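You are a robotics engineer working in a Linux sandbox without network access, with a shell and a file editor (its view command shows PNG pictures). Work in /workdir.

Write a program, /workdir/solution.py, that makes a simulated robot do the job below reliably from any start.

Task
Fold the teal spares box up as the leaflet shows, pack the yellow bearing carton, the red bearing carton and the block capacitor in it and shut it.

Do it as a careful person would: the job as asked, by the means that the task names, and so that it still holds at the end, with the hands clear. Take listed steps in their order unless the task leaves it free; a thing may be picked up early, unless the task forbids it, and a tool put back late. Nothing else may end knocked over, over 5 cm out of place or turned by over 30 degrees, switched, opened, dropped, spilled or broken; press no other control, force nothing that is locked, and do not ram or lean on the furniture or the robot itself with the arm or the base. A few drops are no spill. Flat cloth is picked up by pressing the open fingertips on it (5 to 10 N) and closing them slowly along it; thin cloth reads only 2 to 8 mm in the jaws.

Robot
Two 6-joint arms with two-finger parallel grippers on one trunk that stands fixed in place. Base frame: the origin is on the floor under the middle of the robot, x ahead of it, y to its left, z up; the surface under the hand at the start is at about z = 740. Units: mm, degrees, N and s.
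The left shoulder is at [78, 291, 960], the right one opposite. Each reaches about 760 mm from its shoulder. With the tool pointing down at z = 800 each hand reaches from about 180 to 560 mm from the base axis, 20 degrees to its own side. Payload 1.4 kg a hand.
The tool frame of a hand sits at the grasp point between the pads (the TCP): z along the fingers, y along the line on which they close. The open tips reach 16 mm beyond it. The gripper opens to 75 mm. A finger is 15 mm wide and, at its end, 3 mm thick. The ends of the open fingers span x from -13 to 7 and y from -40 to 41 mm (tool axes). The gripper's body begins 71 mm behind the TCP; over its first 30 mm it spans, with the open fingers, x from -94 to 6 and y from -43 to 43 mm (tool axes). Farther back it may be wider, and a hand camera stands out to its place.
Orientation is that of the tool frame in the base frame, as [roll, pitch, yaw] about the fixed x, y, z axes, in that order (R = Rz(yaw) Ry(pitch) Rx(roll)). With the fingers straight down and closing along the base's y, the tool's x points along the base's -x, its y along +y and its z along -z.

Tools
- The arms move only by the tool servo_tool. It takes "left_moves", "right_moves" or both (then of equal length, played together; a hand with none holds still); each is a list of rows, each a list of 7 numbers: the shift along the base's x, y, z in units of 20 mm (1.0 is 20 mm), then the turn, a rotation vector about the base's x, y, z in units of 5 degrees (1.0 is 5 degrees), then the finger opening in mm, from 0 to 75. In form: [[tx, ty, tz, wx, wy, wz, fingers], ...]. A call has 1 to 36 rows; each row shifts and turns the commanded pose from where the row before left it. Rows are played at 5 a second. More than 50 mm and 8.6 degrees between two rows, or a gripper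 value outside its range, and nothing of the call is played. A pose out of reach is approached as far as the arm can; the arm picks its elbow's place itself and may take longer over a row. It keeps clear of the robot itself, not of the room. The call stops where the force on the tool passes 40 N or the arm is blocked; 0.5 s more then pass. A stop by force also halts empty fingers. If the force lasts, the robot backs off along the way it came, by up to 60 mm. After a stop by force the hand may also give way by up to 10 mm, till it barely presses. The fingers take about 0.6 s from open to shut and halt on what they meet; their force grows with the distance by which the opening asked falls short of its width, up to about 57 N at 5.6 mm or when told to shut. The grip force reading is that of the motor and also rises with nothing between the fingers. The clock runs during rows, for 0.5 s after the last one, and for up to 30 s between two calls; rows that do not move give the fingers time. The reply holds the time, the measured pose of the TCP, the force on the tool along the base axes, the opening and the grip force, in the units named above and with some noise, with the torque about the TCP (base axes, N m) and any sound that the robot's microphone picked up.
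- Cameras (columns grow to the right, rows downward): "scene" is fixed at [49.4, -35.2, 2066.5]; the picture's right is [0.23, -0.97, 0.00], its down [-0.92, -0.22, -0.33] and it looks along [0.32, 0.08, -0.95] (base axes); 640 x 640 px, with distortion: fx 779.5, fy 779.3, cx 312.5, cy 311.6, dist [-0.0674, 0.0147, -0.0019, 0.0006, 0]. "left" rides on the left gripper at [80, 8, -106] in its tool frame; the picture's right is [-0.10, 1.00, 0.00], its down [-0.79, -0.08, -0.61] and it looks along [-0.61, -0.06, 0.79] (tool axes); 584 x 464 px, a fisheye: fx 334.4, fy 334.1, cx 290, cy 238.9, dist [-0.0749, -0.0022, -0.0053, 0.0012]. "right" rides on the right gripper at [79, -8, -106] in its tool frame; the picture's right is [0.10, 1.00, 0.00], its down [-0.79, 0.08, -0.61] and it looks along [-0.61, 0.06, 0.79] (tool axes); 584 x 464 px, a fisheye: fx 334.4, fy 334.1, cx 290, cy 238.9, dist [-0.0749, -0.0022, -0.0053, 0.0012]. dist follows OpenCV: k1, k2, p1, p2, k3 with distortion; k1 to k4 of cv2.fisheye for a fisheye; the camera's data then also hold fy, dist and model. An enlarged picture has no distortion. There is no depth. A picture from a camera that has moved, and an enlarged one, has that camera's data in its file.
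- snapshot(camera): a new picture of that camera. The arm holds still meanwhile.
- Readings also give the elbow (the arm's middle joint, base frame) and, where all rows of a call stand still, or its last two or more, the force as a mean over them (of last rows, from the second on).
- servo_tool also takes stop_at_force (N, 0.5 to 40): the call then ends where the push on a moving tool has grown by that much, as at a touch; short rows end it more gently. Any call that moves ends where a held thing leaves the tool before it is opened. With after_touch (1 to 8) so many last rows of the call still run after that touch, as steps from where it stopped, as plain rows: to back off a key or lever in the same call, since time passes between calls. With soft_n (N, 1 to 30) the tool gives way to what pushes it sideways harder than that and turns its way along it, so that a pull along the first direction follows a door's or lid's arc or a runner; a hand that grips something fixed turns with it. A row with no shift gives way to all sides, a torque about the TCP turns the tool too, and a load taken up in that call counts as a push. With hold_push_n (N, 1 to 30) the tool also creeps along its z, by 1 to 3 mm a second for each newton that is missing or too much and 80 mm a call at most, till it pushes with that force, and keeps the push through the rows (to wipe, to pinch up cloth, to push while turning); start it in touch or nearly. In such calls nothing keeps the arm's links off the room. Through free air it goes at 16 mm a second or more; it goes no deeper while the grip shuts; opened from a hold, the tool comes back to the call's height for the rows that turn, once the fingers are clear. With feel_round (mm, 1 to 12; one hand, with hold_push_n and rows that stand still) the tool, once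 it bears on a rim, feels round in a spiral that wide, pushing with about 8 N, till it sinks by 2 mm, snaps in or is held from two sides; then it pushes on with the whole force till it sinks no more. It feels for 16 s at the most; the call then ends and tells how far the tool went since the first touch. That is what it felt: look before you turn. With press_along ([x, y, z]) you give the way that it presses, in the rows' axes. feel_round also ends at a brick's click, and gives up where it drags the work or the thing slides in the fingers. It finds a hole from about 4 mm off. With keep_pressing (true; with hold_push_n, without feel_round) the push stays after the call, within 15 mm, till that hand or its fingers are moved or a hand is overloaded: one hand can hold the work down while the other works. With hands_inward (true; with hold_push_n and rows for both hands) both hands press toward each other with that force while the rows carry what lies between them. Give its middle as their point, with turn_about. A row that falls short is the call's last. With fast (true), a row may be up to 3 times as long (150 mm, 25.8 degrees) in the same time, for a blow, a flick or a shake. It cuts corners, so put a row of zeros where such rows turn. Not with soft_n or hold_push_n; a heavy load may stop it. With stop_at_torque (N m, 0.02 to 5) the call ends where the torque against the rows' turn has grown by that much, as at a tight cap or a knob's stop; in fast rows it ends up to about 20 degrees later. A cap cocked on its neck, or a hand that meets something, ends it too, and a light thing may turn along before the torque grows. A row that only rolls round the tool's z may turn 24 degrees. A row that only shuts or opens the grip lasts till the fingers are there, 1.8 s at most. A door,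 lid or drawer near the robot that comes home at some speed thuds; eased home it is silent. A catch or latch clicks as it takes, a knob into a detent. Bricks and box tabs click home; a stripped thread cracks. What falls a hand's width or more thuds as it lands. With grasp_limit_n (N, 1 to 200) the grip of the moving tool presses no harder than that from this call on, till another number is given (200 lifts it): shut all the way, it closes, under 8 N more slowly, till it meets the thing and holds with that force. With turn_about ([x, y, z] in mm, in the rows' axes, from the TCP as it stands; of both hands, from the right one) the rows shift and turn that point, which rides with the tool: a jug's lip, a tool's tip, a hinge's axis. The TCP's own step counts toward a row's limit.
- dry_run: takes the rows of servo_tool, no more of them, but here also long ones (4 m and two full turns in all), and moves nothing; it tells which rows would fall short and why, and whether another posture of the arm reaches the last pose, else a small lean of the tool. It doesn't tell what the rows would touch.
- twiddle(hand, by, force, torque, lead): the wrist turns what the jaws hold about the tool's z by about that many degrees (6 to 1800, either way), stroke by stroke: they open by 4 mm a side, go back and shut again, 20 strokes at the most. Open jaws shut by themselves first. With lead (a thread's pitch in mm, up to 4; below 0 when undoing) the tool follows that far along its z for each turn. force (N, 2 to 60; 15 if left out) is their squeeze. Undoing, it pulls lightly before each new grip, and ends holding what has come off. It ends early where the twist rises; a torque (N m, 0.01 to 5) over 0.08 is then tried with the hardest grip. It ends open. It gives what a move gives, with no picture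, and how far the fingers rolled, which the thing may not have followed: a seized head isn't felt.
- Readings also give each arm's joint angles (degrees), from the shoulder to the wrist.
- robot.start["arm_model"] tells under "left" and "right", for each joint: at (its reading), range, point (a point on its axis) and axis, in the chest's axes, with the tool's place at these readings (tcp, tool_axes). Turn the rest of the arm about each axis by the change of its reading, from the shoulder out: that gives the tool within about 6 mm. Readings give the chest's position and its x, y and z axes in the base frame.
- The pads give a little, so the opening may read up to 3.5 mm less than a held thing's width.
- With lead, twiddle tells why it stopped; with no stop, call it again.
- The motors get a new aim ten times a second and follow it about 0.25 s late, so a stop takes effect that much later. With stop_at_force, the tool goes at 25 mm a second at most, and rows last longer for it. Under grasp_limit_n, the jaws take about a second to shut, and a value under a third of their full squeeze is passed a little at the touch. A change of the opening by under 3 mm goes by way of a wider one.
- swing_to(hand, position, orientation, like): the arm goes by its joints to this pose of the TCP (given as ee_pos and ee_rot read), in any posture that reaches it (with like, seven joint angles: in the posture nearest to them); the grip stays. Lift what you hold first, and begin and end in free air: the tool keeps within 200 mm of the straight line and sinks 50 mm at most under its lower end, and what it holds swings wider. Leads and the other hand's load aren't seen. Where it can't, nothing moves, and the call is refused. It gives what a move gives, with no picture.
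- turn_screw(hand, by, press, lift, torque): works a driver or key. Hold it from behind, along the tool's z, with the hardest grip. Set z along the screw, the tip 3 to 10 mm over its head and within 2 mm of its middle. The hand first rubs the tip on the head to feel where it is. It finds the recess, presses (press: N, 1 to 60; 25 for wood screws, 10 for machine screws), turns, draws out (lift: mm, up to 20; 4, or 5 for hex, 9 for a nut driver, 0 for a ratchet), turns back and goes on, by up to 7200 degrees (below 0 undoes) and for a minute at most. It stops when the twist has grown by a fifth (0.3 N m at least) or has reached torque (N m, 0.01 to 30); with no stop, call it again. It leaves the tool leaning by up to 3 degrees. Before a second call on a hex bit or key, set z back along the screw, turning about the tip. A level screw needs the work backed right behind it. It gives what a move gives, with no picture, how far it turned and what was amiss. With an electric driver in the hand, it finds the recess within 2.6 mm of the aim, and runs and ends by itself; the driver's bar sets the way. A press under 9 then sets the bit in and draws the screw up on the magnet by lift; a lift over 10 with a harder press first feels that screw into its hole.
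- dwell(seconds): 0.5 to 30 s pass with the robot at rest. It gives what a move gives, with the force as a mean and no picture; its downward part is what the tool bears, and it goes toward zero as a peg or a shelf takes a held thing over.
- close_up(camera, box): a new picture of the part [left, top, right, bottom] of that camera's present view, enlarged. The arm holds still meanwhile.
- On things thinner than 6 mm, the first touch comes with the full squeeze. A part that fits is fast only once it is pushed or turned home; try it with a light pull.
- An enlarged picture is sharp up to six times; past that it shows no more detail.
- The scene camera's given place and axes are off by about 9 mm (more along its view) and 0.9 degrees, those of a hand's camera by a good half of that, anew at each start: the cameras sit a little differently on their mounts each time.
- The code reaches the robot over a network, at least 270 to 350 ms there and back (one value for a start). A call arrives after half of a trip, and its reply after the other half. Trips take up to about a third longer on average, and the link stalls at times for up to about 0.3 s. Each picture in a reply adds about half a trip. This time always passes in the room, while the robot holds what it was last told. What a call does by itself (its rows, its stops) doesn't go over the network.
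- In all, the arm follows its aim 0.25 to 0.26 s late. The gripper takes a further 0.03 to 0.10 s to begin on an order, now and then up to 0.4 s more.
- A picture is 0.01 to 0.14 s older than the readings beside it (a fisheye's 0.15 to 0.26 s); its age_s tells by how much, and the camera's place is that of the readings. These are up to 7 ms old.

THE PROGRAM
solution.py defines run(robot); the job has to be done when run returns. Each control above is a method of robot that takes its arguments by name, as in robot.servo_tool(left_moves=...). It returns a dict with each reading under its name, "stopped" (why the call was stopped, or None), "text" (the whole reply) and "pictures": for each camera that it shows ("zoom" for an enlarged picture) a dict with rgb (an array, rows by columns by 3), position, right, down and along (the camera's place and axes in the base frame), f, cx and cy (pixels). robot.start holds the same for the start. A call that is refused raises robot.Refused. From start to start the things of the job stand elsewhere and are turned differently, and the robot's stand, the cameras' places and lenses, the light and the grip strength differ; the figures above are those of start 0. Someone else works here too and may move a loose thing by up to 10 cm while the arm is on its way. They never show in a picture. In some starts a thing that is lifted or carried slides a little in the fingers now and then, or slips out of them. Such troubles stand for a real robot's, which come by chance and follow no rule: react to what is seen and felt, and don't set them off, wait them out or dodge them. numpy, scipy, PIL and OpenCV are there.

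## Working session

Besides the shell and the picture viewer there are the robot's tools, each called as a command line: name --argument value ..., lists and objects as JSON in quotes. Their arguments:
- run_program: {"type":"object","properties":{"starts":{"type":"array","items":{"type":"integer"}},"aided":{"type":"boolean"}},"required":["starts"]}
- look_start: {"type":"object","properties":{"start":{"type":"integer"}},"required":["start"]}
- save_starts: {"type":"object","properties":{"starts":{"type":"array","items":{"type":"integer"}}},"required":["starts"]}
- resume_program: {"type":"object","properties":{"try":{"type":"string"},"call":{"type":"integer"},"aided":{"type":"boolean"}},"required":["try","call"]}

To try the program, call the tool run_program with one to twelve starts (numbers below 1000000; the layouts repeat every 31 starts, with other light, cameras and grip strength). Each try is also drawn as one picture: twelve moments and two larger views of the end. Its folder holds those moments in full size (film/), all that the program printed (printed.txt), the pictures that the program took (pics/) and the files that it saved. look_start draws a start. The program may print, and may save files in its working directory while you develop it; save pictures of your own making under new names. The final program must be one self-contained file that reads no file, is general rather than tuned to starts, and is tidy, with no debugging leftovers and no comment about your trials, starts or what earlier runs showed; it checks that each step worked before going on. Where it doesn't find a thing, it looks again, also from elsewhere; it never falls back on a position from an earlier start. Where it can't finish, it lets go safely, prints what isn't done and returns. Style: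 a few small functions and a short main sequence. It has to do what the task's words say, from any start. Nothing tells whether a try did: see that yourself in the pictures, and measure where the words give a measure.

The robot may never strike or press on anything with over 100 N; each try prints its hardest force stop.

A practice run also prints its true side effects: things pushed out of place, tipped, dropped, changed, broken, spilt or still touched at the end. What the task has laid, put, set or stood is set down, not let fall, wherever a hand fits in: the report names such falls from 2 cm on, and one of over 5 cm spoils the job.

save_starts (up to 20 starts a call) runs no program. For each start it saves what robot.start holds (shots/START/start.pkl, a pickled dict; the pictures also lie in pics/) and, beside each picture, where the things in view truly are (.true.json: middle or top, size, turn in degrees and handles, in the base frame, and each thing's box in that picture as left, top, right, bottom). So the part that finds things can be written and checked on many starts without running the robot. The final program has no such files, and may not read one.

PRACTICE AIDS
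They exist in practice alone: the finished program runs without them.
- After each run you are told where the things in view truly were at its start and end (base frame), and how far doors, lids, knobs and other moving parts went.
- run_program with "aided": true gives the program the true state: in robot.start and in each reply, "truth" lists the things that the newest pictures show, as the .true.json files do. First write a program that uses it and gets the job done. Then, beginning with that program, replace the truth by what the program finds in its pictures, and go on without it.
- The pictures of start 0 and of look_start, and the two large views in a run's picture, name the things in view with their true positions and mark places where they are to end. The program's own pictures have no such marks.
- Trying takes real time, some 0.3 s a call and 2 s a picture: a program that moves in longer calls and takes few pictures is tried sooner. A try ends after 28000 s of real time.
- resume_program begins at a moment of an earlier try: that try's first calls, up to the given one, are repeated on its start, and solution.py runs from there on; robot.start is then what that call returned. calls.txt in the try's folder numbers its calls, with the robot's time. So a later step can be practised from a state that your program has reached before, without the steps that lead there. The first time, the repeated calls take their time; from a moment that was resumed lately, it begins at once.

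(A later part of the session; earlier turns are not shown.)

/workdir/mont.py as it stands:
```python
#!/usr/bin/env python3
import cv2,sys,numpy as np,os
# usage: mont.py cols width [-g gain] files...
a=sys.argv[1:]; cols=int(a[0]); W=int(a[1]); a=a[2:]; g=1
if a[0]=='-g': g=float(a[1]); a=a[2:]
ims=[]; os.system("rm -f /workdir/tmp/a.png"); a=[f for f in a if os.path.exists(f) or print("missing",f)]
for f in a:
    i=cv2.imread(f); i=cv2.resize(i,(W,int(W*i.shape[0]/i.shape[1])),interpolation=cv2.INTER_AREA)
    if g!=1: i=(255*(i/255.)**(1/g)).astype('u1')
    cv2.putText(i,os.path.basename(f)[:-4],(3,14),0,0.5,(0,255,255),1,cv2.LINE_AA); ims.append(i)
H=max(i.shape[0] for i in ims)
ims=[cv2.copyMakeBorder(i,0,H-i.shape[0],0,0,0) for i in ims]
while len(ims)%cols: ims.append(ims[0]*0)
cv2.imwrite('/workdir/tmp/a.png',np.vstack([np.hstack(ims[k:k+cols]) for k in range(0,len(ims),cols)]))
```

run_program --starts '[20,22,51]' --aided true

```text
start 20: the program ran to its end; ended at 48 s after 22 calls; force stops 1, the hardest at 40 N; side effects: spares box lid is still touched; spares box left front ear is still touched; picture: runs/022_start20/film.png
truly, at the start (base frame, mm): teal spares box middle [403.0, -59.0, 741.0], turned 139.0 degrees; bearing carton middle [419.0, 452.0, 748.0], turned -101.0 degrees; teal spares box inside top [402.0, -60.0, 743.0], turned 139.0 degrees; bearing carton middle [552.0, 269.0, 748.0], turned 132.0 degrees; block capacitor middle [418.0, -336.0, 750.0], turned 151.0 degrees; teal spares box back wall middle [340.0, -131.0, 741.0], turned to -0.0 degrees (shut 90.0, open 0.0); teal spares box right back ear middle [264.0, -65.0, 741.0], turned to 0.0 degrees (shut 90.0, open 0.0); teal spares box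 right side middle [327.0, 7.0, 741.0], turned to -0.0 degrees (shut 90.0, open 0.0); teal spares box lid middle [281.0, -200.0, 741.0], turned to 0.0 degrees (shut 90.0, open 0.0); teal spares box right lid wing middle [211.0, -143.0, 741.0], turned to 0.0 degrees (shut 90.0, open 0.0); teal spares box left back ear middle [416.0, -197.0, 741.0], turned to 0.0 degrees (shut 90.0, open 0.0); teal spares box left side middle [479.0, -125.0, 741.0], turned to -0.0 degrees (shut 90.0, open 0.0); teal spares box left lid wing middle [347.0, -261.0, 741.0], turned to 0.0 degrees (shut 90.0, open 0.0); teal spares box right front ear middle [391.0, 80.0, 741.0], turned to -0.0 degrees (shut 90.0, open 0.0); teal spares box front wall middle [465.0, 13.0, 741.0], turned to -0.0 degrees (shut 90.0, open 0.0); teal spares box lid flap middle [224.0, -265.0, 741.0], turned to 0.0 degrees (shut 90.0, open 0.0)
truly, at the end (base frame, mm): teal spares box middle [385.0, -46.0, 742.0], turned -136.0 degrees; bearing carton middle [419.0, 452.0, 748.0], turned -101.0 degrees; teal spares box inside top [386.0, -48.0, 743.0], turned -136.0 degrees; bearing carton middle [552.0, 269.0, 748.0], turned 132.0 degrees; block capacitor middle [514.0, -355.0, 750.0], turned 72.0 degrees; teal spares box left front ear middle [389.0, 94.0, 741.0], turned to 0.0 degrees (shut 90.0, open 0.0); teal spares box lid middle [516.0, -179.0, 741.0], turned to 0.1 degrees (shut 90.0, open 0.0); teal spares box lid flap middle [576.0, -241.0, 742.0], turned to 0.2 degrees (shut 90.0, open 0.0); teal spares box left side middle [457.0, 24.0, 742.0], turned to 0.0 degrees (shut 90.0, open 0.0); teal spares box front wall middle [318.0, 22.0, 742.0], turned to 0.1 degrees (shut 90.0, open 0.0); teal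 spares box left lid wing middle [582.0, -118.0, 742.0], turned to 0.4 degrees (shut 90.0, open 0.0); teal spares box wall top middle [299.0, 42.0, 742.0], turned to -0.1 degrees (shut 90.0, open 0.0); teal spares box right lid wing middle [453.0, -245.0, 742.0], turned to 0.5 degrees (shut 90.0, open 0.0); teal spares box inner wall middle [280.0, 61.0, 742.0], turned to 0.4 degrees (shut 90.0, open 0.0); teal spares box back wall middle [452.0, -115.0, 742.0], turned to -0.1 degrees (shut 90.0, open 0.0); teal spares box left back ear middle [524.0, -44.0, 742.0], turned to 0.3 degrees (shut 90.0, open 0.0)
truly, parts that move: teal spares box back wall turns from 90 (shut) to 0 (open) degrees: -0 at the start, -0.1 to -0 on the way, -0.1 at the end; teal spares box right back ear turns from 90 (shut) to 0 (open) degrees: 0 at the start, 0 to 0.3 on the way, 0.3 at the end; teal spares box right side turns from 90 (shut) to 0 (open) degrees: -0 at the start, -0 to 0.3 on the way, 0.3 at the end; teal spares box lid turns from 90 (shut) to 0 (open) degrees: 0 at the start, 0 to 0.1 on the way, 0.1 at the end; teal spares box right lid wing turns from 90 (shut) to 0 (open) degrees: 0 at the start, 0 to 0.5 on the way, 0.5 at the end; teal spares box left back ear turns from 90 (shut) to 0 (open) degrees: 0 at the start, 0 to 0.3 on the way, 0.3 at the end; teal spares box left side turns from 90 (shut) to 0 (open) degrees: -0 at the start, -0 to 0.3 on the way, 0 at the end; teal spares box left lid wing turns from 90 (shut) to 0 (open) degrees: 0 at the start, 0 to 0.4 on the way, 0.4 at the end

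start 22: the program ran to its end; ended at 116 s after 60 calls; force stops 0; side effects: none; picture: runs/022_start22/film.png
truly, at the start (base frame, mm): teal spares box middle [483.0, 2.0, 741.0], turned -157.0 degrees; bearing carton middle [335.0, 324.0, 748.0], turned 118.0 degrees; teal spares box inside top [484.0, 0.0, 743.0], turned -157.0 degrees; bearing carton middle [542.0, 443.0, 748.0], turned -41.0 degrees; block capacitor middle [280.0, -210.0, 750.0], turned 137.0 degrees; teal spares box inner wall middle [425.0, 140.0, 741.0], turned to 0.0 degrees (shut 90.0, open 0.0); teal spares box wall top middle [435.0, 115.0, 741.0], turned to -0.0 degrees (shut 90.0, open 0.0); teal spares box right side middle [391.0, -38.0, 741.0], turned to -0.0 degrees (shut 90.0, open 0.0); teal spares box right front ear middle [353.0, 52.0, 741.0], turned to -0.0 degrees (shut 90.0, open 0.0); teal spares box front wall middle [446.0, 90.0, 741.0], turned to -0.0 degrees (shut 90.0, open 0.0); teal spares box right back ear middle [428.0, -125.0, 741.0], turned to 0.0 degrees (shut 90.0, open 0.0); teal spares box left front ear middle [538.0, 131.0, 741.0], turned to -0.0 degrees (shut 90.0, open 0.0); teal spares box back wall middle [521.0, -87.0, 741.0], turned to -0.0 degrees (shut 90.0, open 0.0); teal spares box right lid wing middle [474.0, -208.0, 741.0], turned to 0.0 degrees (shut 90.0, open 0.0); teal spares box left side middle [576.0, 41.0, 741.0], turned to -0.0 degrees (shut 90.0, open 0.0); teal spares box lid middle [556.0, -170.0, 741.0], turned to 0.0 degrees (shut 90.0, open 0.0)
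truly, at the end (base frame, mm): teal spares box middle [373.0, -69.0, 742.0], turned -122.0 degrees; bearing carton middle [335.0, 324.0, 748.0], turned 118.0 degrees; teal spares box inside top [375.0, -70.0, 743.0], turned -122.0 degrees; bearing carton middle [542.0, 443.0, 748.0], turned -41.0 degrees; block capacitor middle [280.0, -210.0, 750.0], turned 137.0 degrees; teal spares box right side middle [329.0, -141.0, 765.0], turned to 72.1 degrees (shut 90.0, open 0.0); teal spares box left side middle [418.0, 2.0, 764.0], turned to 70.0 degrees (shut 90.0, open 0.0); teal spares box right back ear middle [409.0, -192.0, 764.0], turned to -1.1 degrees (shut 90.0, open 0.0); teal spares box left back ear middle [499.0, -48.0, 764.0], turned to -0.3 degrees (shut 90.0, open 0.0); teal spares box right front ear middle [246.0, -89.0, 764.0], turned to -1.1 degrees (shut 90.0, open 0.0); teal spares box left front ear middle [336.0, 54.0, 764.0], turned to -0.3 degrees (shut 90.0, open 0.0); teal spares box back wall middle [454.0, -120.0, 742.0], turned to -0.0 degrees (shut 90.0, open 0.0); teal spares box front wall middle [292.0, -18.0, 742.0], turned to -0.0 degrees (shut 90.0, open 0.0); teal spares box wall top middle [269.0, -4.0, 742.0], turned to 0.8 degrees (shut 90.0, open 0.0); teal spares box inner wall middle [246.0, 10.0, 742.0], turned to -0.0 degrees (shut 90.0, open 0.0); teal spares box right lid wing middle [486.0, -247.0, 742.0], turned to 0.3 degrees (shut 90.0, open 0.0)
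truly, parts that move: teal spares box inner wall turns from 90 (shut) to 0 (open) degrees: 0 at the start, 0 to 0 on the way, -0 at the end; teal spares box wall top turns from 90 (shut) to 0 (open) degrees: -0 at the start, -0 to 1 on the way, 0.8 at the end; teal spares box right side turns from 90 (shut) to 0 (open) degrees: -0 at the start, -0 to 137.5 on the way, 72.1 at the end; teal spares box right front ear turns from 90 (shut) to 0 (open) degrees: -0 at the start, -2.7 to 0.1 on the way, -1.1 at the end; teal spares box front wall turns from 90 (shut) to 0 (open) degrees: -0 at the start, -0.1 to 0.1 on the way, -0 at the end; teal spares box right back ear turns from 90 (shut) to 0 (open) degrees: 0 at the start, -2.7 to 0.1 on the way, -1.1 at the end; teal spares box left front ear turns from 90 (shut) to 0 (open) degrees: -0 at the start, -0.3 to 0.1 on the way, -0.3 at the end; teal spares box back wall turns from 90 (shut) to 0 (open) degrees: -0 at the start, -0.1 to 0.2 on the way, -0 at the end

start 51: the program ran to its end; ended at 286 s after 130 calls; force stops 0; side effects: none; picture: runs/022_start51/film.png
truly, at the start (base frame, mm): teal spares box middle [403.0, -59.0, 741.0], turned 139.0 degrees; bearing carton middle [419.0, 452.0, 748.0], turned -101.0 degrees; teal spares box inside top [402.0, -60.0, 743.0], turned 139.0 degrees; bearing carton middle [552.0, 269.0, 748.0], turned 132.0 degrees; block capacitor middle [418.0, -336.0, 750.0], turned 151.0 degrees; teal spares box right back ear middle [264.0, -65.0, 741.0], turned to 0.0 degrees (shut 90.0, open 0.0); teal spares box right lid wing middle [211.0, -143.0, 741.0], turned to 0.0 degrees (shut 90.0, open 0.0); teal spares box back wall middle [340.0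, -131.0, 741.0], turned to -0.0 degrees (shut 90.0, open 0.0); teal spares box lid middle [281.0, -200.0, 741.0], turned to 0.0 degrees (shut 90.0, open 0.0); teal spares box right side middle [327.0, 7.0, 741.0], turned to -0.0 degrees (shut 90.0, open 0.0); teal spares box right front ear middle [391.0, 80.0, 741.0], turned to -0.0 degrees (shut 90.0, open 0.0); teal spares box lid flap middle [224.0, -265.0, 741.0], turned to 0.0 degrees (shut 90.0, open 0.0); teal spares box left back ear middle [416.0, -197.0, 741.0], turned to 0.0 degrees (shut 90.0, open 0.0); teal spares box left lid wing middle [347.0, -261.0, 741.0], turned to 0.0 degrees (shut 90.0, open 0.0); teal spares box left side middle [479.0, -125.0, 741.0], turned to -0.0 degrees (shut 90.0, open 0.0); teal spares box front wall middle [465.0, 13.0, 741.0], turned to -0.0 degrees (shut 90.0, open 0.0)
truly, at the end (base frame, mm): teal spares box middle [381.0, 68.0, 741.0], turned -169.0 degrees; bearing carton middle [419.0, 452.0, 748.0], turned -101.0 degrees; teal spares box inside top [382.0, 66.0, 743.0], turned -169.0 degrees; bearing carton middle [552.0, 269.0, 748.0], turned 132.0 degrees; block capacitor middle [418.0, -336.0, 750.0], turned 151.0 degrees; teal spares box front wall middle [363.0, 162.0, 742.0], turned to 0.0 degrees (shut 90.0, open 0.0); teal spares box back wall middle [400.0, -26.0, 742.0], turned to 0.0 degrees (shut 90.0, open 0.0); teal spares box wall top middle [358.0, 189.0, 742.0], turned to 0.4 degrees (shut 90.0, open 0.0); teal spares box inner wall middle [353.0, 215.0, 742.0], turned to 0.6 degrees (shut 90.0, open 0.0); teal spares box right side middle [283.0, 48.0, 742.0], turned to 0.1 degrees (shut 90.0, open 0.0); teal spares box right back ear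 middle [301.0, -45.0, 742.0], turned to 0.1 degrees (shut 90.0, open 0.0); teal spares box left front ear middle [462.0, 182.0, 742.0], turned to 0.0 degrees (shut 90.0, open 0.0); teal spares box right front ear middle [264.0, 144.0, 742.0], turned to 0.0 degrees (shut 90.0, open 0.0); teal spares box left side middle [480.0, 87.0, 742.0], turned to 0.1 degrees (shut 90.0, open 0.0); teal spares box left back ear middle [498.0, -7.0, 742.0], turned to 0.1 degrees (shut 90.0, open 0.0); teal spares box lid middle [417.0, -115.0, 742.0], turned to -0.1 degrees (shut 90.0, open 0.0)
truly, parts that move: teal spares box right back ear turns from 90 (shut) to 0 (open) degrees: 0 at the start, 0 to 0.1 on the way, 0.1 at the end; teal spares box right lid wing turns from 90 (shut) to 0 (open) degrees: 0 at the start, 0 to 48.6 on the way, 17.5 at the end; teal spares box back wall turns from 90 (shut) to 0 (open) degrees: -0 at the start, -0.1 to 0.1 on the way, 0 at the end; teal spares box lid turns from 90 (shut) to 0 (open) degrees: 0 at the start, -0.1 to 0.2 on the way, -0.1 at the end; teal spares box right side turns from 90 (shut) to 0 (open) degrees: -0 at the start, -0 to 0.1 on the way, 0.1 at the end; teal spares box right front ear turns from 90 (shut) to 0 (open) degrees: -0 at the start, -0 to -0 on the way, 0 at the end; teal spares box lid flap turns from 90 (shut) to 0 (open) degrees: 0 at the start, 0 to 172 on the way, 92.2 at the end; teal spares box left back ear turns from 90 (shut) to 0 (open) degrees: 0 at the start, 0 to 0.1 on the way, 0.1 at the end
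```

```bash
cd /workdir; tail -n 14 runs/022_start20/out.txt | cut -c1-260; echo; sed -n '/===== A/,$p' runs/022_start22/out.txt | cut -c1-220 | grep -v "^ " | tail -n 22; echo; sed -n '/===== B/,$p' runs/022_start51/out.txt | cut -c1-200 | grep -v "look [lr]  "
```

```text
21 45s   . l[-96 100 4] e[-1 0 1] w0 F[0 0 -10] r[225 -0 2] e[-0 -0 -1] w0 F[0 0 -10] box(390,-48,0,-68,t0)   
22 48s   . l[-126 47 5] e[11 39 2] w0 F[0 0 -10] r[202 86 6] e[28 -50 4] w0 F[0 0 -10] box(385,-46,1,-46,t0)  stopped in row 11 (left hand): the force on the tool passed its limit at 40 N (the readings are from after the stop); the commanded pose is now the me
22 48s EXC     for n,fn in seq[names.index(after)+1 if after else 0:]: fn(); s.check(n)
                                                            ~~^^
  File "solution.py", line 9, in <lambda>
    def sl(n,*p): return (n,lambda:slide(c,np.array(p,float)))
                                   ~~~~~^^^^^^^^^^^^^^^^^^^^^
  File "/workdir/core.py", line 794, in slide
    cell.play(stroke)
    ~~~~~~~~~^^^^^^^^
  File "/workdir/core.py", line 608, in play
    raise Trouble("a move was stopped: " + reply["stopped"])
core.Trouble: a move was stopped: stopped in row 11 (left hand): the force on the tool passed its limit at 40 N (the readings are from after the stop); the commanded pose is now the measured one


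44 84s   . r[1 -95 2] e[1 -6 1] w61 F[0 0 -10] box(374,-69,0,-33,t0) ls=9   
45 87s   . r[1 -94 13] e[1 -7 -0] w57 F[0 0 -25] box(374,-69,0,-33,t0) rs=26 ls=9   
46 90s   . r[-0 -88 44] e[-0 0 -1] w75 box(374,-67,0,-33,t0) rs=7 ls=9   
47 93s   . l[0 134 63] e[0 -2 1] w0 r[-2 -137 62] e[-2 -2 -0] w0 box(374,-67,0,-33,t0) ls=9 rs=7   
48 93s look l  121 2 [375.9 -59.4 -31.9] off [1.9 -0.3 0.8 1.6 -0.1 1.5] 
49 93s look r  123 2 [376.8 -59.0 -32.5] off [2.6 -0.4 -0.3 -1.2 3.5 5.7] 
50 97s   . l[-0 135 9] e[-0 -1 0] w0 r[-2 -137 10] e[-2 -2 1] w0 box(374,-67,0,-33,t0) ls=9 rs=7   
51 98s   . l[-0 135 1] e[-0 -0 1] w0 F[0 0 -2] r[-2 -136 2] e[-2 -1 2] w0 F[0 0 -2] box(374,-67,0,-33,t0) ls=9 rs=7   
52 100s   . l[-1 123 2] e[-1 -4 2] w0 F[-0 -6 -2] r[1 -122 3] e[1 5 2] w0 F[0 6 -2] box(376,-66,0,-33,t0) ls=9 rs=6   
53 103s   . l[-3 117 16] e[-3 -7 1] w0 F[-0 -14 -1] r[4 -116 18] e[4 9 3] w0 F[0 14 -1] box(377,-66,0,-32,t0) ls=25 rs=24   
54 105s   . l[-5 112 27] e[-5 3 -8] w0 F[-0 -7 -1] r[3 -106 36] e[3 3 1] w0 F[-0 7 -1] box(375,-67,1,-31,t0) ls=39 rs=53   
55 108s   . l[-2 79 41] e[-2 0 0] w0 F[-0 -4 -2] r[1 -78 41] e[1 1 1] w0 F[-0 4 -2] box(374,-69,0,-32,t0) rs=92 ls=85   
56 110s   . l[-3 63 31] e[-3 1 -4] w0 F[-0 -4 -3] r[0 -61 35] e[0 1 -1] w0 F[-0 4 -3] box(374,-69,0,-31,t0) ls=114 rs=120   
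57 112s   . l[-4 55 24] e[-4 5 -4] w0 F[-0 -2 -4] r[-0 -53 28] e[-0 -3 0] w0 F[-0 2 -4] box(374,-69,0,-31,t0) ls=134 rs=138 rbe=-2 rfe=-2   
57 112s swept [-21.9 23.7] [-23.7 27.6] 140.0 1.5
58 115s   . l[1 103 69] e[1 2 -1] w0 r[-0 -102 68] e[-0 -0 -2] w0 box(373,-69,1,-32,t0) rs=72 ls=70   
59 115s film
60 115s look l  73 0 [377.7 -59.1 -32.3] off [1.7 -0.2 0.7 1.8 -0.1 1.4] ls=54 rs=68
60 115s ===== sides
60 115s EXC  "/workdir/spy.py", line 56, in steps
core.Trouble: the blank cannot be reached with both hands


24 48s ===== B
25 56s   . r[200 84 60] e[-0 1 -1] w67 l[-247 -12 143] e[-0 -0 -2] w74 box(367,59,1,-82,t0)   
27 58s   . r[199 84 9] e[-1 0 -1] w67 box(367,59,1,-82,t0)   
28 60s   . r[202 84 4] e[2 0 3] w67 F[0 0 -10] box(367,59,1,-82,t0)   
29 62s   . r[201 86 4] e[1 5 3] w57 F[0 0 -10] box(369,59,1,-81,t0)   
30 65s   . r[203 79 8] e[3 0 -4] w40 F[0 0 -25] box(369,59,1,-81,t0) llw=6   
31 68s   . r[201 83 49] e[1 4 5] w75 box(368,60,1,-82,t0) llw=6   
32 75s   . r[200 123 61] e[0 -0 -1] w0 l[200 -31 66] e[0 -1 2] w0 box(368,60,1,-82,t0) llw=6   
34 78s   . l[199 -31 12] e[-1 -1 0] w0 box(368,60,1,-82,t0) llw=6   
35 80s   . l[195 -32 -0] e[-5 -2 -3] w0 F[0 0 -20] box(368,60,1,-82,t0) llw=6   
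37 84s   . r[200 122 10] e[-0 -1 1] w0 box(368,60,1,-82,t0) llw=6   
38 86s   . r[200 122 5] e[0 -1 5] w0 F[0 0 -2] box(368,60,1,-82,t0) llw=6   
39 88s   . r[199 114 5] e[-1 -1 5] w0 F[-0 -6 -2] box(368,60,1,-82,t0) llw=6   
40 90s   . r[198 108 12] e[-2 -4 1] w0 F[-0 -15 -1] box(367,60,1,-82,t0) llw=18   
41 92s   . r[200 107 20] e[-0 7 -8] w0 F[-0 -7 -1] box(367,60,1,-82,t0) llw=27   
42 94s   . r[200 91 37] e[-0 16 5] w0 F[-0 -5 -2] box(367,60,1,-82,t0) llw=62   
43 96s   . r[200 78 39] e[0 22 14] w0 F[-0 -3 -4] box(367,60,1,-82,t0) llw=80   
44 98s   . r[201 91 33] e[1 46 24] w0 F[-0 -1 -5] box(367,60,1,-82,t0) llw=60   
44 98s swept [18.6 33.2] 65.9 1.5
45 99s   . r[201 94 31] e[1 49 22] w0 F[-0 -1 -7] box(367,60,1,-82,t0) llw=55   
45 99s swept [21.5 30.7] 59.9 2.1
46 100s   . r[201 98 25] e[1 54 16] w0 F[-0 -1 -10] box(367,60,1,-82,t0) llw=44   
46 100s swept [26.0 24.7] 48.3 2.8
47 102s   . r[204 101 17] e[4 57 8] w0 F[-0 -1 -13] box(367,60,1,-82,t0) llw=33   
48 106s   . r[199 98 70] e[-1 1 -0] w0 box(367,60,1,-82,t0) llw=41   
49 108s   . l[197 -34 63] e[0 0 -2] w0 box(367,60,1,-82,t0) llw=41   
50 108s film
51 108s ===== left_wing
52 118s   . l[-245 -6 144] e[-0 1 -1] w75 box(367,60,1,-82,t0) llw=41   
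53 120s   . r[200 -84 60] e[-0 -1 -0] w67 box(367,60,1,-82,t0) llw=41   
55 123s   . r[201 -84 8] e[1 -0 -2] w67 box(367,60,1,-82,t0) llw=41   
56 125s   . r[201 -85 3] e[1 -2 2] w67 F[0 0 -10] box(367,60,1,-82,t0) llw=41   
57 127s   . r[200 -85 3] e[0 -4 2] w59 F[0 0 -10] box(367,60,1,-82,t0) llw=41   
58 131s   . r[202 -88 10] e[2 -10 -2] w43 F[0 0 -25] box(367,60,1,-82,t0) rlw=28 llw=41   
59 133s   . r[198 -81 45] e[-2 -1 1] w75 box(370,64,1,-81,t0) rlw=10 llw=41   
60 138s   . r[200 -122 62] e[0 1 0] w0 l[200 29 61] e[0 -1 -4] w0 box(370,64,1,-81,t0) rlw=10 llw=41   
62 141s   . l[200 27 11] e[-0 -3 -1] w0 box(370,64,1,-81,t0) llw=41 rlw=10   
63 143s   . l[195 28 0] e[-5 -2 -3] w0 F[0 0 -20] box(370,64,1,-81,t0) llw=41 rlw=10   
65 146s   . r[199 -120 10] e[-1 3 1] w0 box(370,64,1,-81,t0) rlw=10 llw=41   
66 148s   . r[199 -121 4] e[-1 2 4] w0 F[0 0 -2] box(370,64,1,-81,t0) rlw=10 llw=41   
67 150s   . r[200 -115 4] e[-0 -0 4] w0 F[-0 6 -2] box(370,64,1,-81,t0) rlw=10 llw=41   
68 152s   . r[204 -88 18] e[4 25 6] w0 F[-0 15 -1] box(382,67,1,-79,t0) rlw=28 llw=40   
69 154s   . r[204 -80 30] e[4 19 2] w0 F[-0 7 -1] box(382,67,1,-79,t0) rlw=49 llw=40   
70 156s   . r[203 -84 28] e[3 -9 -4] w0 F[-0 5 -2] box(382,67,1,-79,t0) rlw=40 llw=40   
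71 158s   . r[204 -90 16] e[4 -35 -9] w0 F[-0 3 -4] box(382,67,1,-79,t0) rlw=21 llw=40   
72 160s   . r[203 -94 3] e[3 -50 -6] w0 F[-0 1 -5] box(382,67,1,-79,t0) rlw=4 llw=40   
72 160s swept [21.9 3.4] 15.5 1.5
73 162s   . r[203 -94 3] e[3 -50 -6] w0 F[-0 1 -7] box(382,67,1,-79,t0) rlw=3 llw=40   
73 162s swept [22.0 3.1] 14.8 2.1
74 163s   . r[204 -94 2] e[4 -50 -7] w0 F[-0 1 -10] box(382,67,1,-79,t0) rlw=3 llw=40   
74 163s swept [22.3 2.4] 12.7 2.8
75 164s   . r[205 -94 2] e[5 -50 -7] w0 F[-0 1 -13] box(382,67,1,-79,t0) rlw=3 llw=40   
76 168s   . r[199 -96 71] e[-1 1 1] w0 box(382,67,1,-79,t0) llw=40 rlw=18   
77 171s   . l[195 43 64] e[-1 1 -0] w0 box(382,67,1,-79,t0) rlw=18 llw=40   
78 171s film
79 171s ===== right_wing
80 177s   . r[263 -0 61] e[-1 -0 -0] w68 l[-239 0 144] e[1 -1 -1] w75 box(382,67,1,-79,t0) rlw=18 llw=40   
82 180s   . r[264 -0 10] e[-1 -0 -0] w68 box(382,67,1,-79,t0) llw=40 rlw=18   
83 182s   . r[264 0 0] e[-0 0 -1] w67 F[0 0 -10] box(382,67,1,-79,t0) llw=40 rlw=18   
84 184s   . r[262 0 1] e[1 0 -1] w63 F[0 0 -10] box(382,65,1,-79,t0) llw=40 rlw=18   
85 188s   . r[254 -0 6] e[-6 -0 -6] w40 F[0 0 -25] box(382,66,1,-79,t0) lf=10 llw=40 rlw=18   
86 190s   . r[259 -3 43] e[-2 -3 -1] w75 box(382,68,1,-79,t0) lf=10 llw=40 rlw=18   
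87 197s   . r[304 -1 62] e[0 -1 0] w0 l[141 -1 63] e[1 -1 -1] w0 box(382,68,1,-79,t0) lf=10 rlw=18 llw=40   
89 200s   . l[140 -2 10] e[-0 -2 -1] w0 box(382,68,1,-79,t0) lf=10 rlw=18 llw=40   
90 202s   . l[135 -5 -1] e[-5 -5 -3] w0 F[0 0 -20] box(382,67,0,-79,t0) lf=10 rlw=18 llw=40   
92 205s   . r[303 -2 9] e[-1 -2 0] w0 box(382,67,0,-79,t0) lf=10 rlw=18 llw=40   
93 207s   . r[303 -2 2] e[-1 -2 2] w0 F[0 0 -2] box(382,67,1,-79,t0) lf=10 rlw=18 llw=40   
94 209s   . r[293 -1 2] e[-3 -1 1] w0 F[-6 -0 -2] box(382,67,1,-79,t0) lf=10 rlw=18 llw=40   
95 211s   . r[285 -1 15] e[-9 -1 3] w0 F[-16 -0 -1] box(382,67,0,-79,t0) lf=28 rlw=18 llw=40   
96 213s   . r[275 -0 31] e[-5 -0 2] w0 F[-8 0 -2] box(382,68,1,-79,t0) lf=58 rlw=18 llw=40   
97 215s   . r[247 -0 34] e[-8 -0 1] w0 F[-5 0 -2] box(382,68,0,-79,t0) lf=103 rlw=18 llw=40   
98 217s   . r[227 1 20] e[-8 1 -5] w0 F[-3 -0 -5] box(382,68,1,-79,t0) lf=151 llw=40 rlw=18   
99 219s   . r[224 0 8] e[1 0 2] w0 F[-0 -0 -5] box(382,68,1,-79,t0) lf=172 llw=40 rlw=18   
99 219s swept [-28.6 8.0] 174.6 1.5
100 223s   . r[277 -1 69] e[-1 -1 -1] w0 box(382,68,1,-79,t0) lf=92 rlw=18 llw=40   
101 225s   . l[136 -7 64] e[1 -2 -1] w0 box(382,68,1,-79,t0) lf=92 rlw=18 llw=40   
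102 225s film
103 225s ===== flap
104 234s   . l[-166 1 64] e[0 1 -3] w28 box(382,68,1,-79,t0) lf=92 llw=40 rlw=18   
105 238s   . r[41 -2 62] e[1 -2 -2] w0 box(382,68,1,-79,t0) rlw=18   
107 241s   . r[39 -2 12] e[-1 -2 0] w0 box(382,68,1,-79,t0) rlw=18   
108 243s   . r[40 -6 -1] e[-0 -6 -3] w0 F[0 0 -22] box(382,68,0,-79,t0) rlw=18   
110 246s   . l[-166 -1 13] e[1 -1 -1] w28 box(382,68,0,-79,t0)   
111 248s   . l[-166 0 8] e[1 0 4] w28 F[0 0 -2] box(382,68,0,-79,t0)   
112 250s   . l[-157 0 9] e[3 0 4] w28 F[6 -0 -1] box(382,68,0,-79,t0)   
113 252s   . l[-157 -0 22] e[-0 -0 0] w29 F[6 -0 0] box(382,68,0,-79,t0) iw=3 wt=3 fw=4   
114 254s   . l[-120 1 70] e[11 1 7] w28 F[3 -0 2] box(382,68,0,-79,t0)   
115 256s   . l[-72 1 91] e[13 1 6] w28 F[3 -0 1] box(382,68,0,-79,t0)   
116 258s   . l[-31 1 91] e[10 1 1] w28 F[2 -0 -0] box(382,68,0,-79,t0)   
117 262s   . l[-157 -1 109] e[1 -1 -0] w28 box(382,68,0,-79,t0)   
118 264s   . l[-179 -2 55] e[-1 -2 1] w45 box(382,68,0,-79,t0)   
119 267s   . l[-87 0 77] e[10 0 3] w45 F[2 -0 0] box(382,68,0,-79,t0)   
119 267s upright [-5.7 85.7]
120 269s   . l[-67 4 66] e[10 4 -8] w45 F[3 -0 -4] box(382,68,0,-79,t0)   
120 269s roll 30.0 [-25.6 74.0]
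121 270s   . l[-68 3 45] e[-6 3 -18] w45 F[1 -0 -7] box(382,68,0,-79,t0)   
121 270s roll 60.0 [-25.1 52.3]
122 272s   . l[-73 -3 27] e[-18 -3 -19] w45 F[-2 0 -6] box(382,68,0,-79,t0)   
122 272s roll 90.0 [-20.1 33.2]
123 274s   . l[-79 -5 19] e[-24 -5 -13] w39 F[-5 0 -4] box(382,68,0,-79,t0)   
123 274s roll 120.0 [-11.3 21.9]
124 275s   . l[-87 -6 17] e[-25 -6 -4] w30 F[-5 0 -1] box(382,68,0,-79,t0)   
124 275s roll 150.0 [0.4 16.9]
125 275s film
126 278s   . l[-63 1 19] e[2 1 1] w16 box(382,68,0,-79,t0)   
127 279s   . l[-69 -3 17] e[-1 -3 -1] w0 box(382,68,0,-79,t0)   
128 282s   . l[-67 1 75] e[1 1 -0] w30 box(382,68,0,-79,t0)   
129 285s   . r[37 -8 64] e[-2 -2 -0] w0 box(381,68,0,-79,t0)   
130 285s film
130 285s ===== front
```

```bash
cd /workdir && sed -n 8,24p runs/022_start20/out.txt | cut -c1-200; ls runs/022_start20/film; ./mont.py 2 1100 runs/022_start20/film/1[01]*.png; python3 - <<'E'
import pickle,numpy as np
np.set_printoptions(precision=1,suppress=True,linewidth=200)
l,m=pickle.load(open('/workdir/runs/022_start20/log.pkl','rb'))
for x in m[-4:]: print(x[0],x[1],x[2],x[3],x[6],x[8])
E
```

```text
9 18s   . l[-150 -1 44] e[0 -1 1] w0 r[96 1 41] e[1 1 -2] w0 box(403,-59,0,-131,t0)   
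10 18s look l  81 0 [395.1 -71.0 -133.2] off [-1.9 -0.7 0.8 -1.4 -0.4 0.3] 
11 18s look r  148 0 [397.4 -71.0 -132.8] off [-2.4 0.1 -0.1 3.9 -0.6 -3.1] 
12 22s   . l[-150 -1 12] e[0 -1 0] w0 r[96 0 11] e[1 0 -1] w0 box(403,-59,0,-131,t0)   
13 24s   . l[-150 -1 4] e[-0 -1 1] w0 F[0 0 -10] r[96 0 3] e[1 0 -0] w0 F[0 0 -10] box(403,-59,0,-131,t0)   
14 31s   . l[5 -162 3] e[3 5 0] w0 F[0 0 -10] r[11 74 2] e[-2 -3 -0] w0 F[0 0 -10] box(390,-48,0,-68,t0)   
15 33s   . l[6 -162 43] e[1 1 0] w0 r[10 75 43] e[-1 1 0] w0 box(390,-48,1,-68,t0)   
16 33s look l lost 53 131 [378.3 -65.9 -45.2] off [-1.7 -0.5 0.6 -1.3 -0.5 0.1] 
16 33s look l  192 1 [385.2 -62.1 -69.6] off [-1.8 -0.2 -0.3 -0.9 -0.4 0.1] 
17 39s   . l[-95 99 43] e[0 -1 0] w0 r[226 -0 43] e[1 -0 -0] w0 box(390,-48,1,-68,t0)   
18 39s look l  107 0 [384.8 -59.1 -69.3] off [-1.9 -0.7 0.6 -1.2 -0.4 -0.0] 
19 39s look r  95 0 [382.1 -62.0 -69.6] off [-2.4 -0.6 1.1 3.5 -0.9 -2.5] 
20 42s   . l[-96 99 11] e[-1 -1 -1] w0 r[226 -1 12] e[1 -1 -0] w0 box(390,-48,1,-68,t0)   
21 45s   . l[-96 100 4] e[-1 0 1] w0 F[0 0 -10] r[225 -0 2] e[-0 -0 -1] w0 F[0 0 -10] box(390,-48,0,-68,t0)   
22 48s   . l[-126 47 5] e[11 39 2] w0 F[0 0 -10] r[202 86 6] e[28 -50 4] w0 F[0 0 -10] box(385,-46,1,-46,t0)  stopped in row 11 (left hand): the force on the tool passed its limit at 40 N (the reading
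22 48s EXC     for n,fn in seq[names.index(after)+1 if after else 0:]: fn(); s.check(n)
                                                            ~~^^
00_0s.png
01_6s.png
02_6s.png
03_12s.png
04_18s.png
05_24s.png
06_24s.png
07_31s.png
08_39s.png
09_45s.png
10_45s.png
11_48s.png
21 left [-26.8  55.3  60.7  59.6   0.5 -29.1] [-26.8  55.3  60.8  59.2   0.6 -29.2] [  0.   0. -10.   0.   0.   0.] [-2.8, 0.6, 12.3]
21 right [ 6.  51.8 67.9 56.1  1.   6. ] [ 5.9 51.9 67.6 56.3  0.9  6. ] [  0.   0. -10.   0.   0.   0.] [2.0, 0.0, 11.7]
22 left [-29.4  48.3  74.3  57.8   0.6 -32. ] [-33.   43.7  84.   53.7   0.3 -35.3] [ -0.  -0. -10.   0.   0.   0.] [6.3, -3.5, -0.7]
22 right [11.3 60.5 49.  58.3  1.4 10.7] [14.8 66.3 38.6 57.1  0.6 14.9] [ -0.  -0. -10.   0.   0.   0.] [-4.6, -2.2, 0.1]
```

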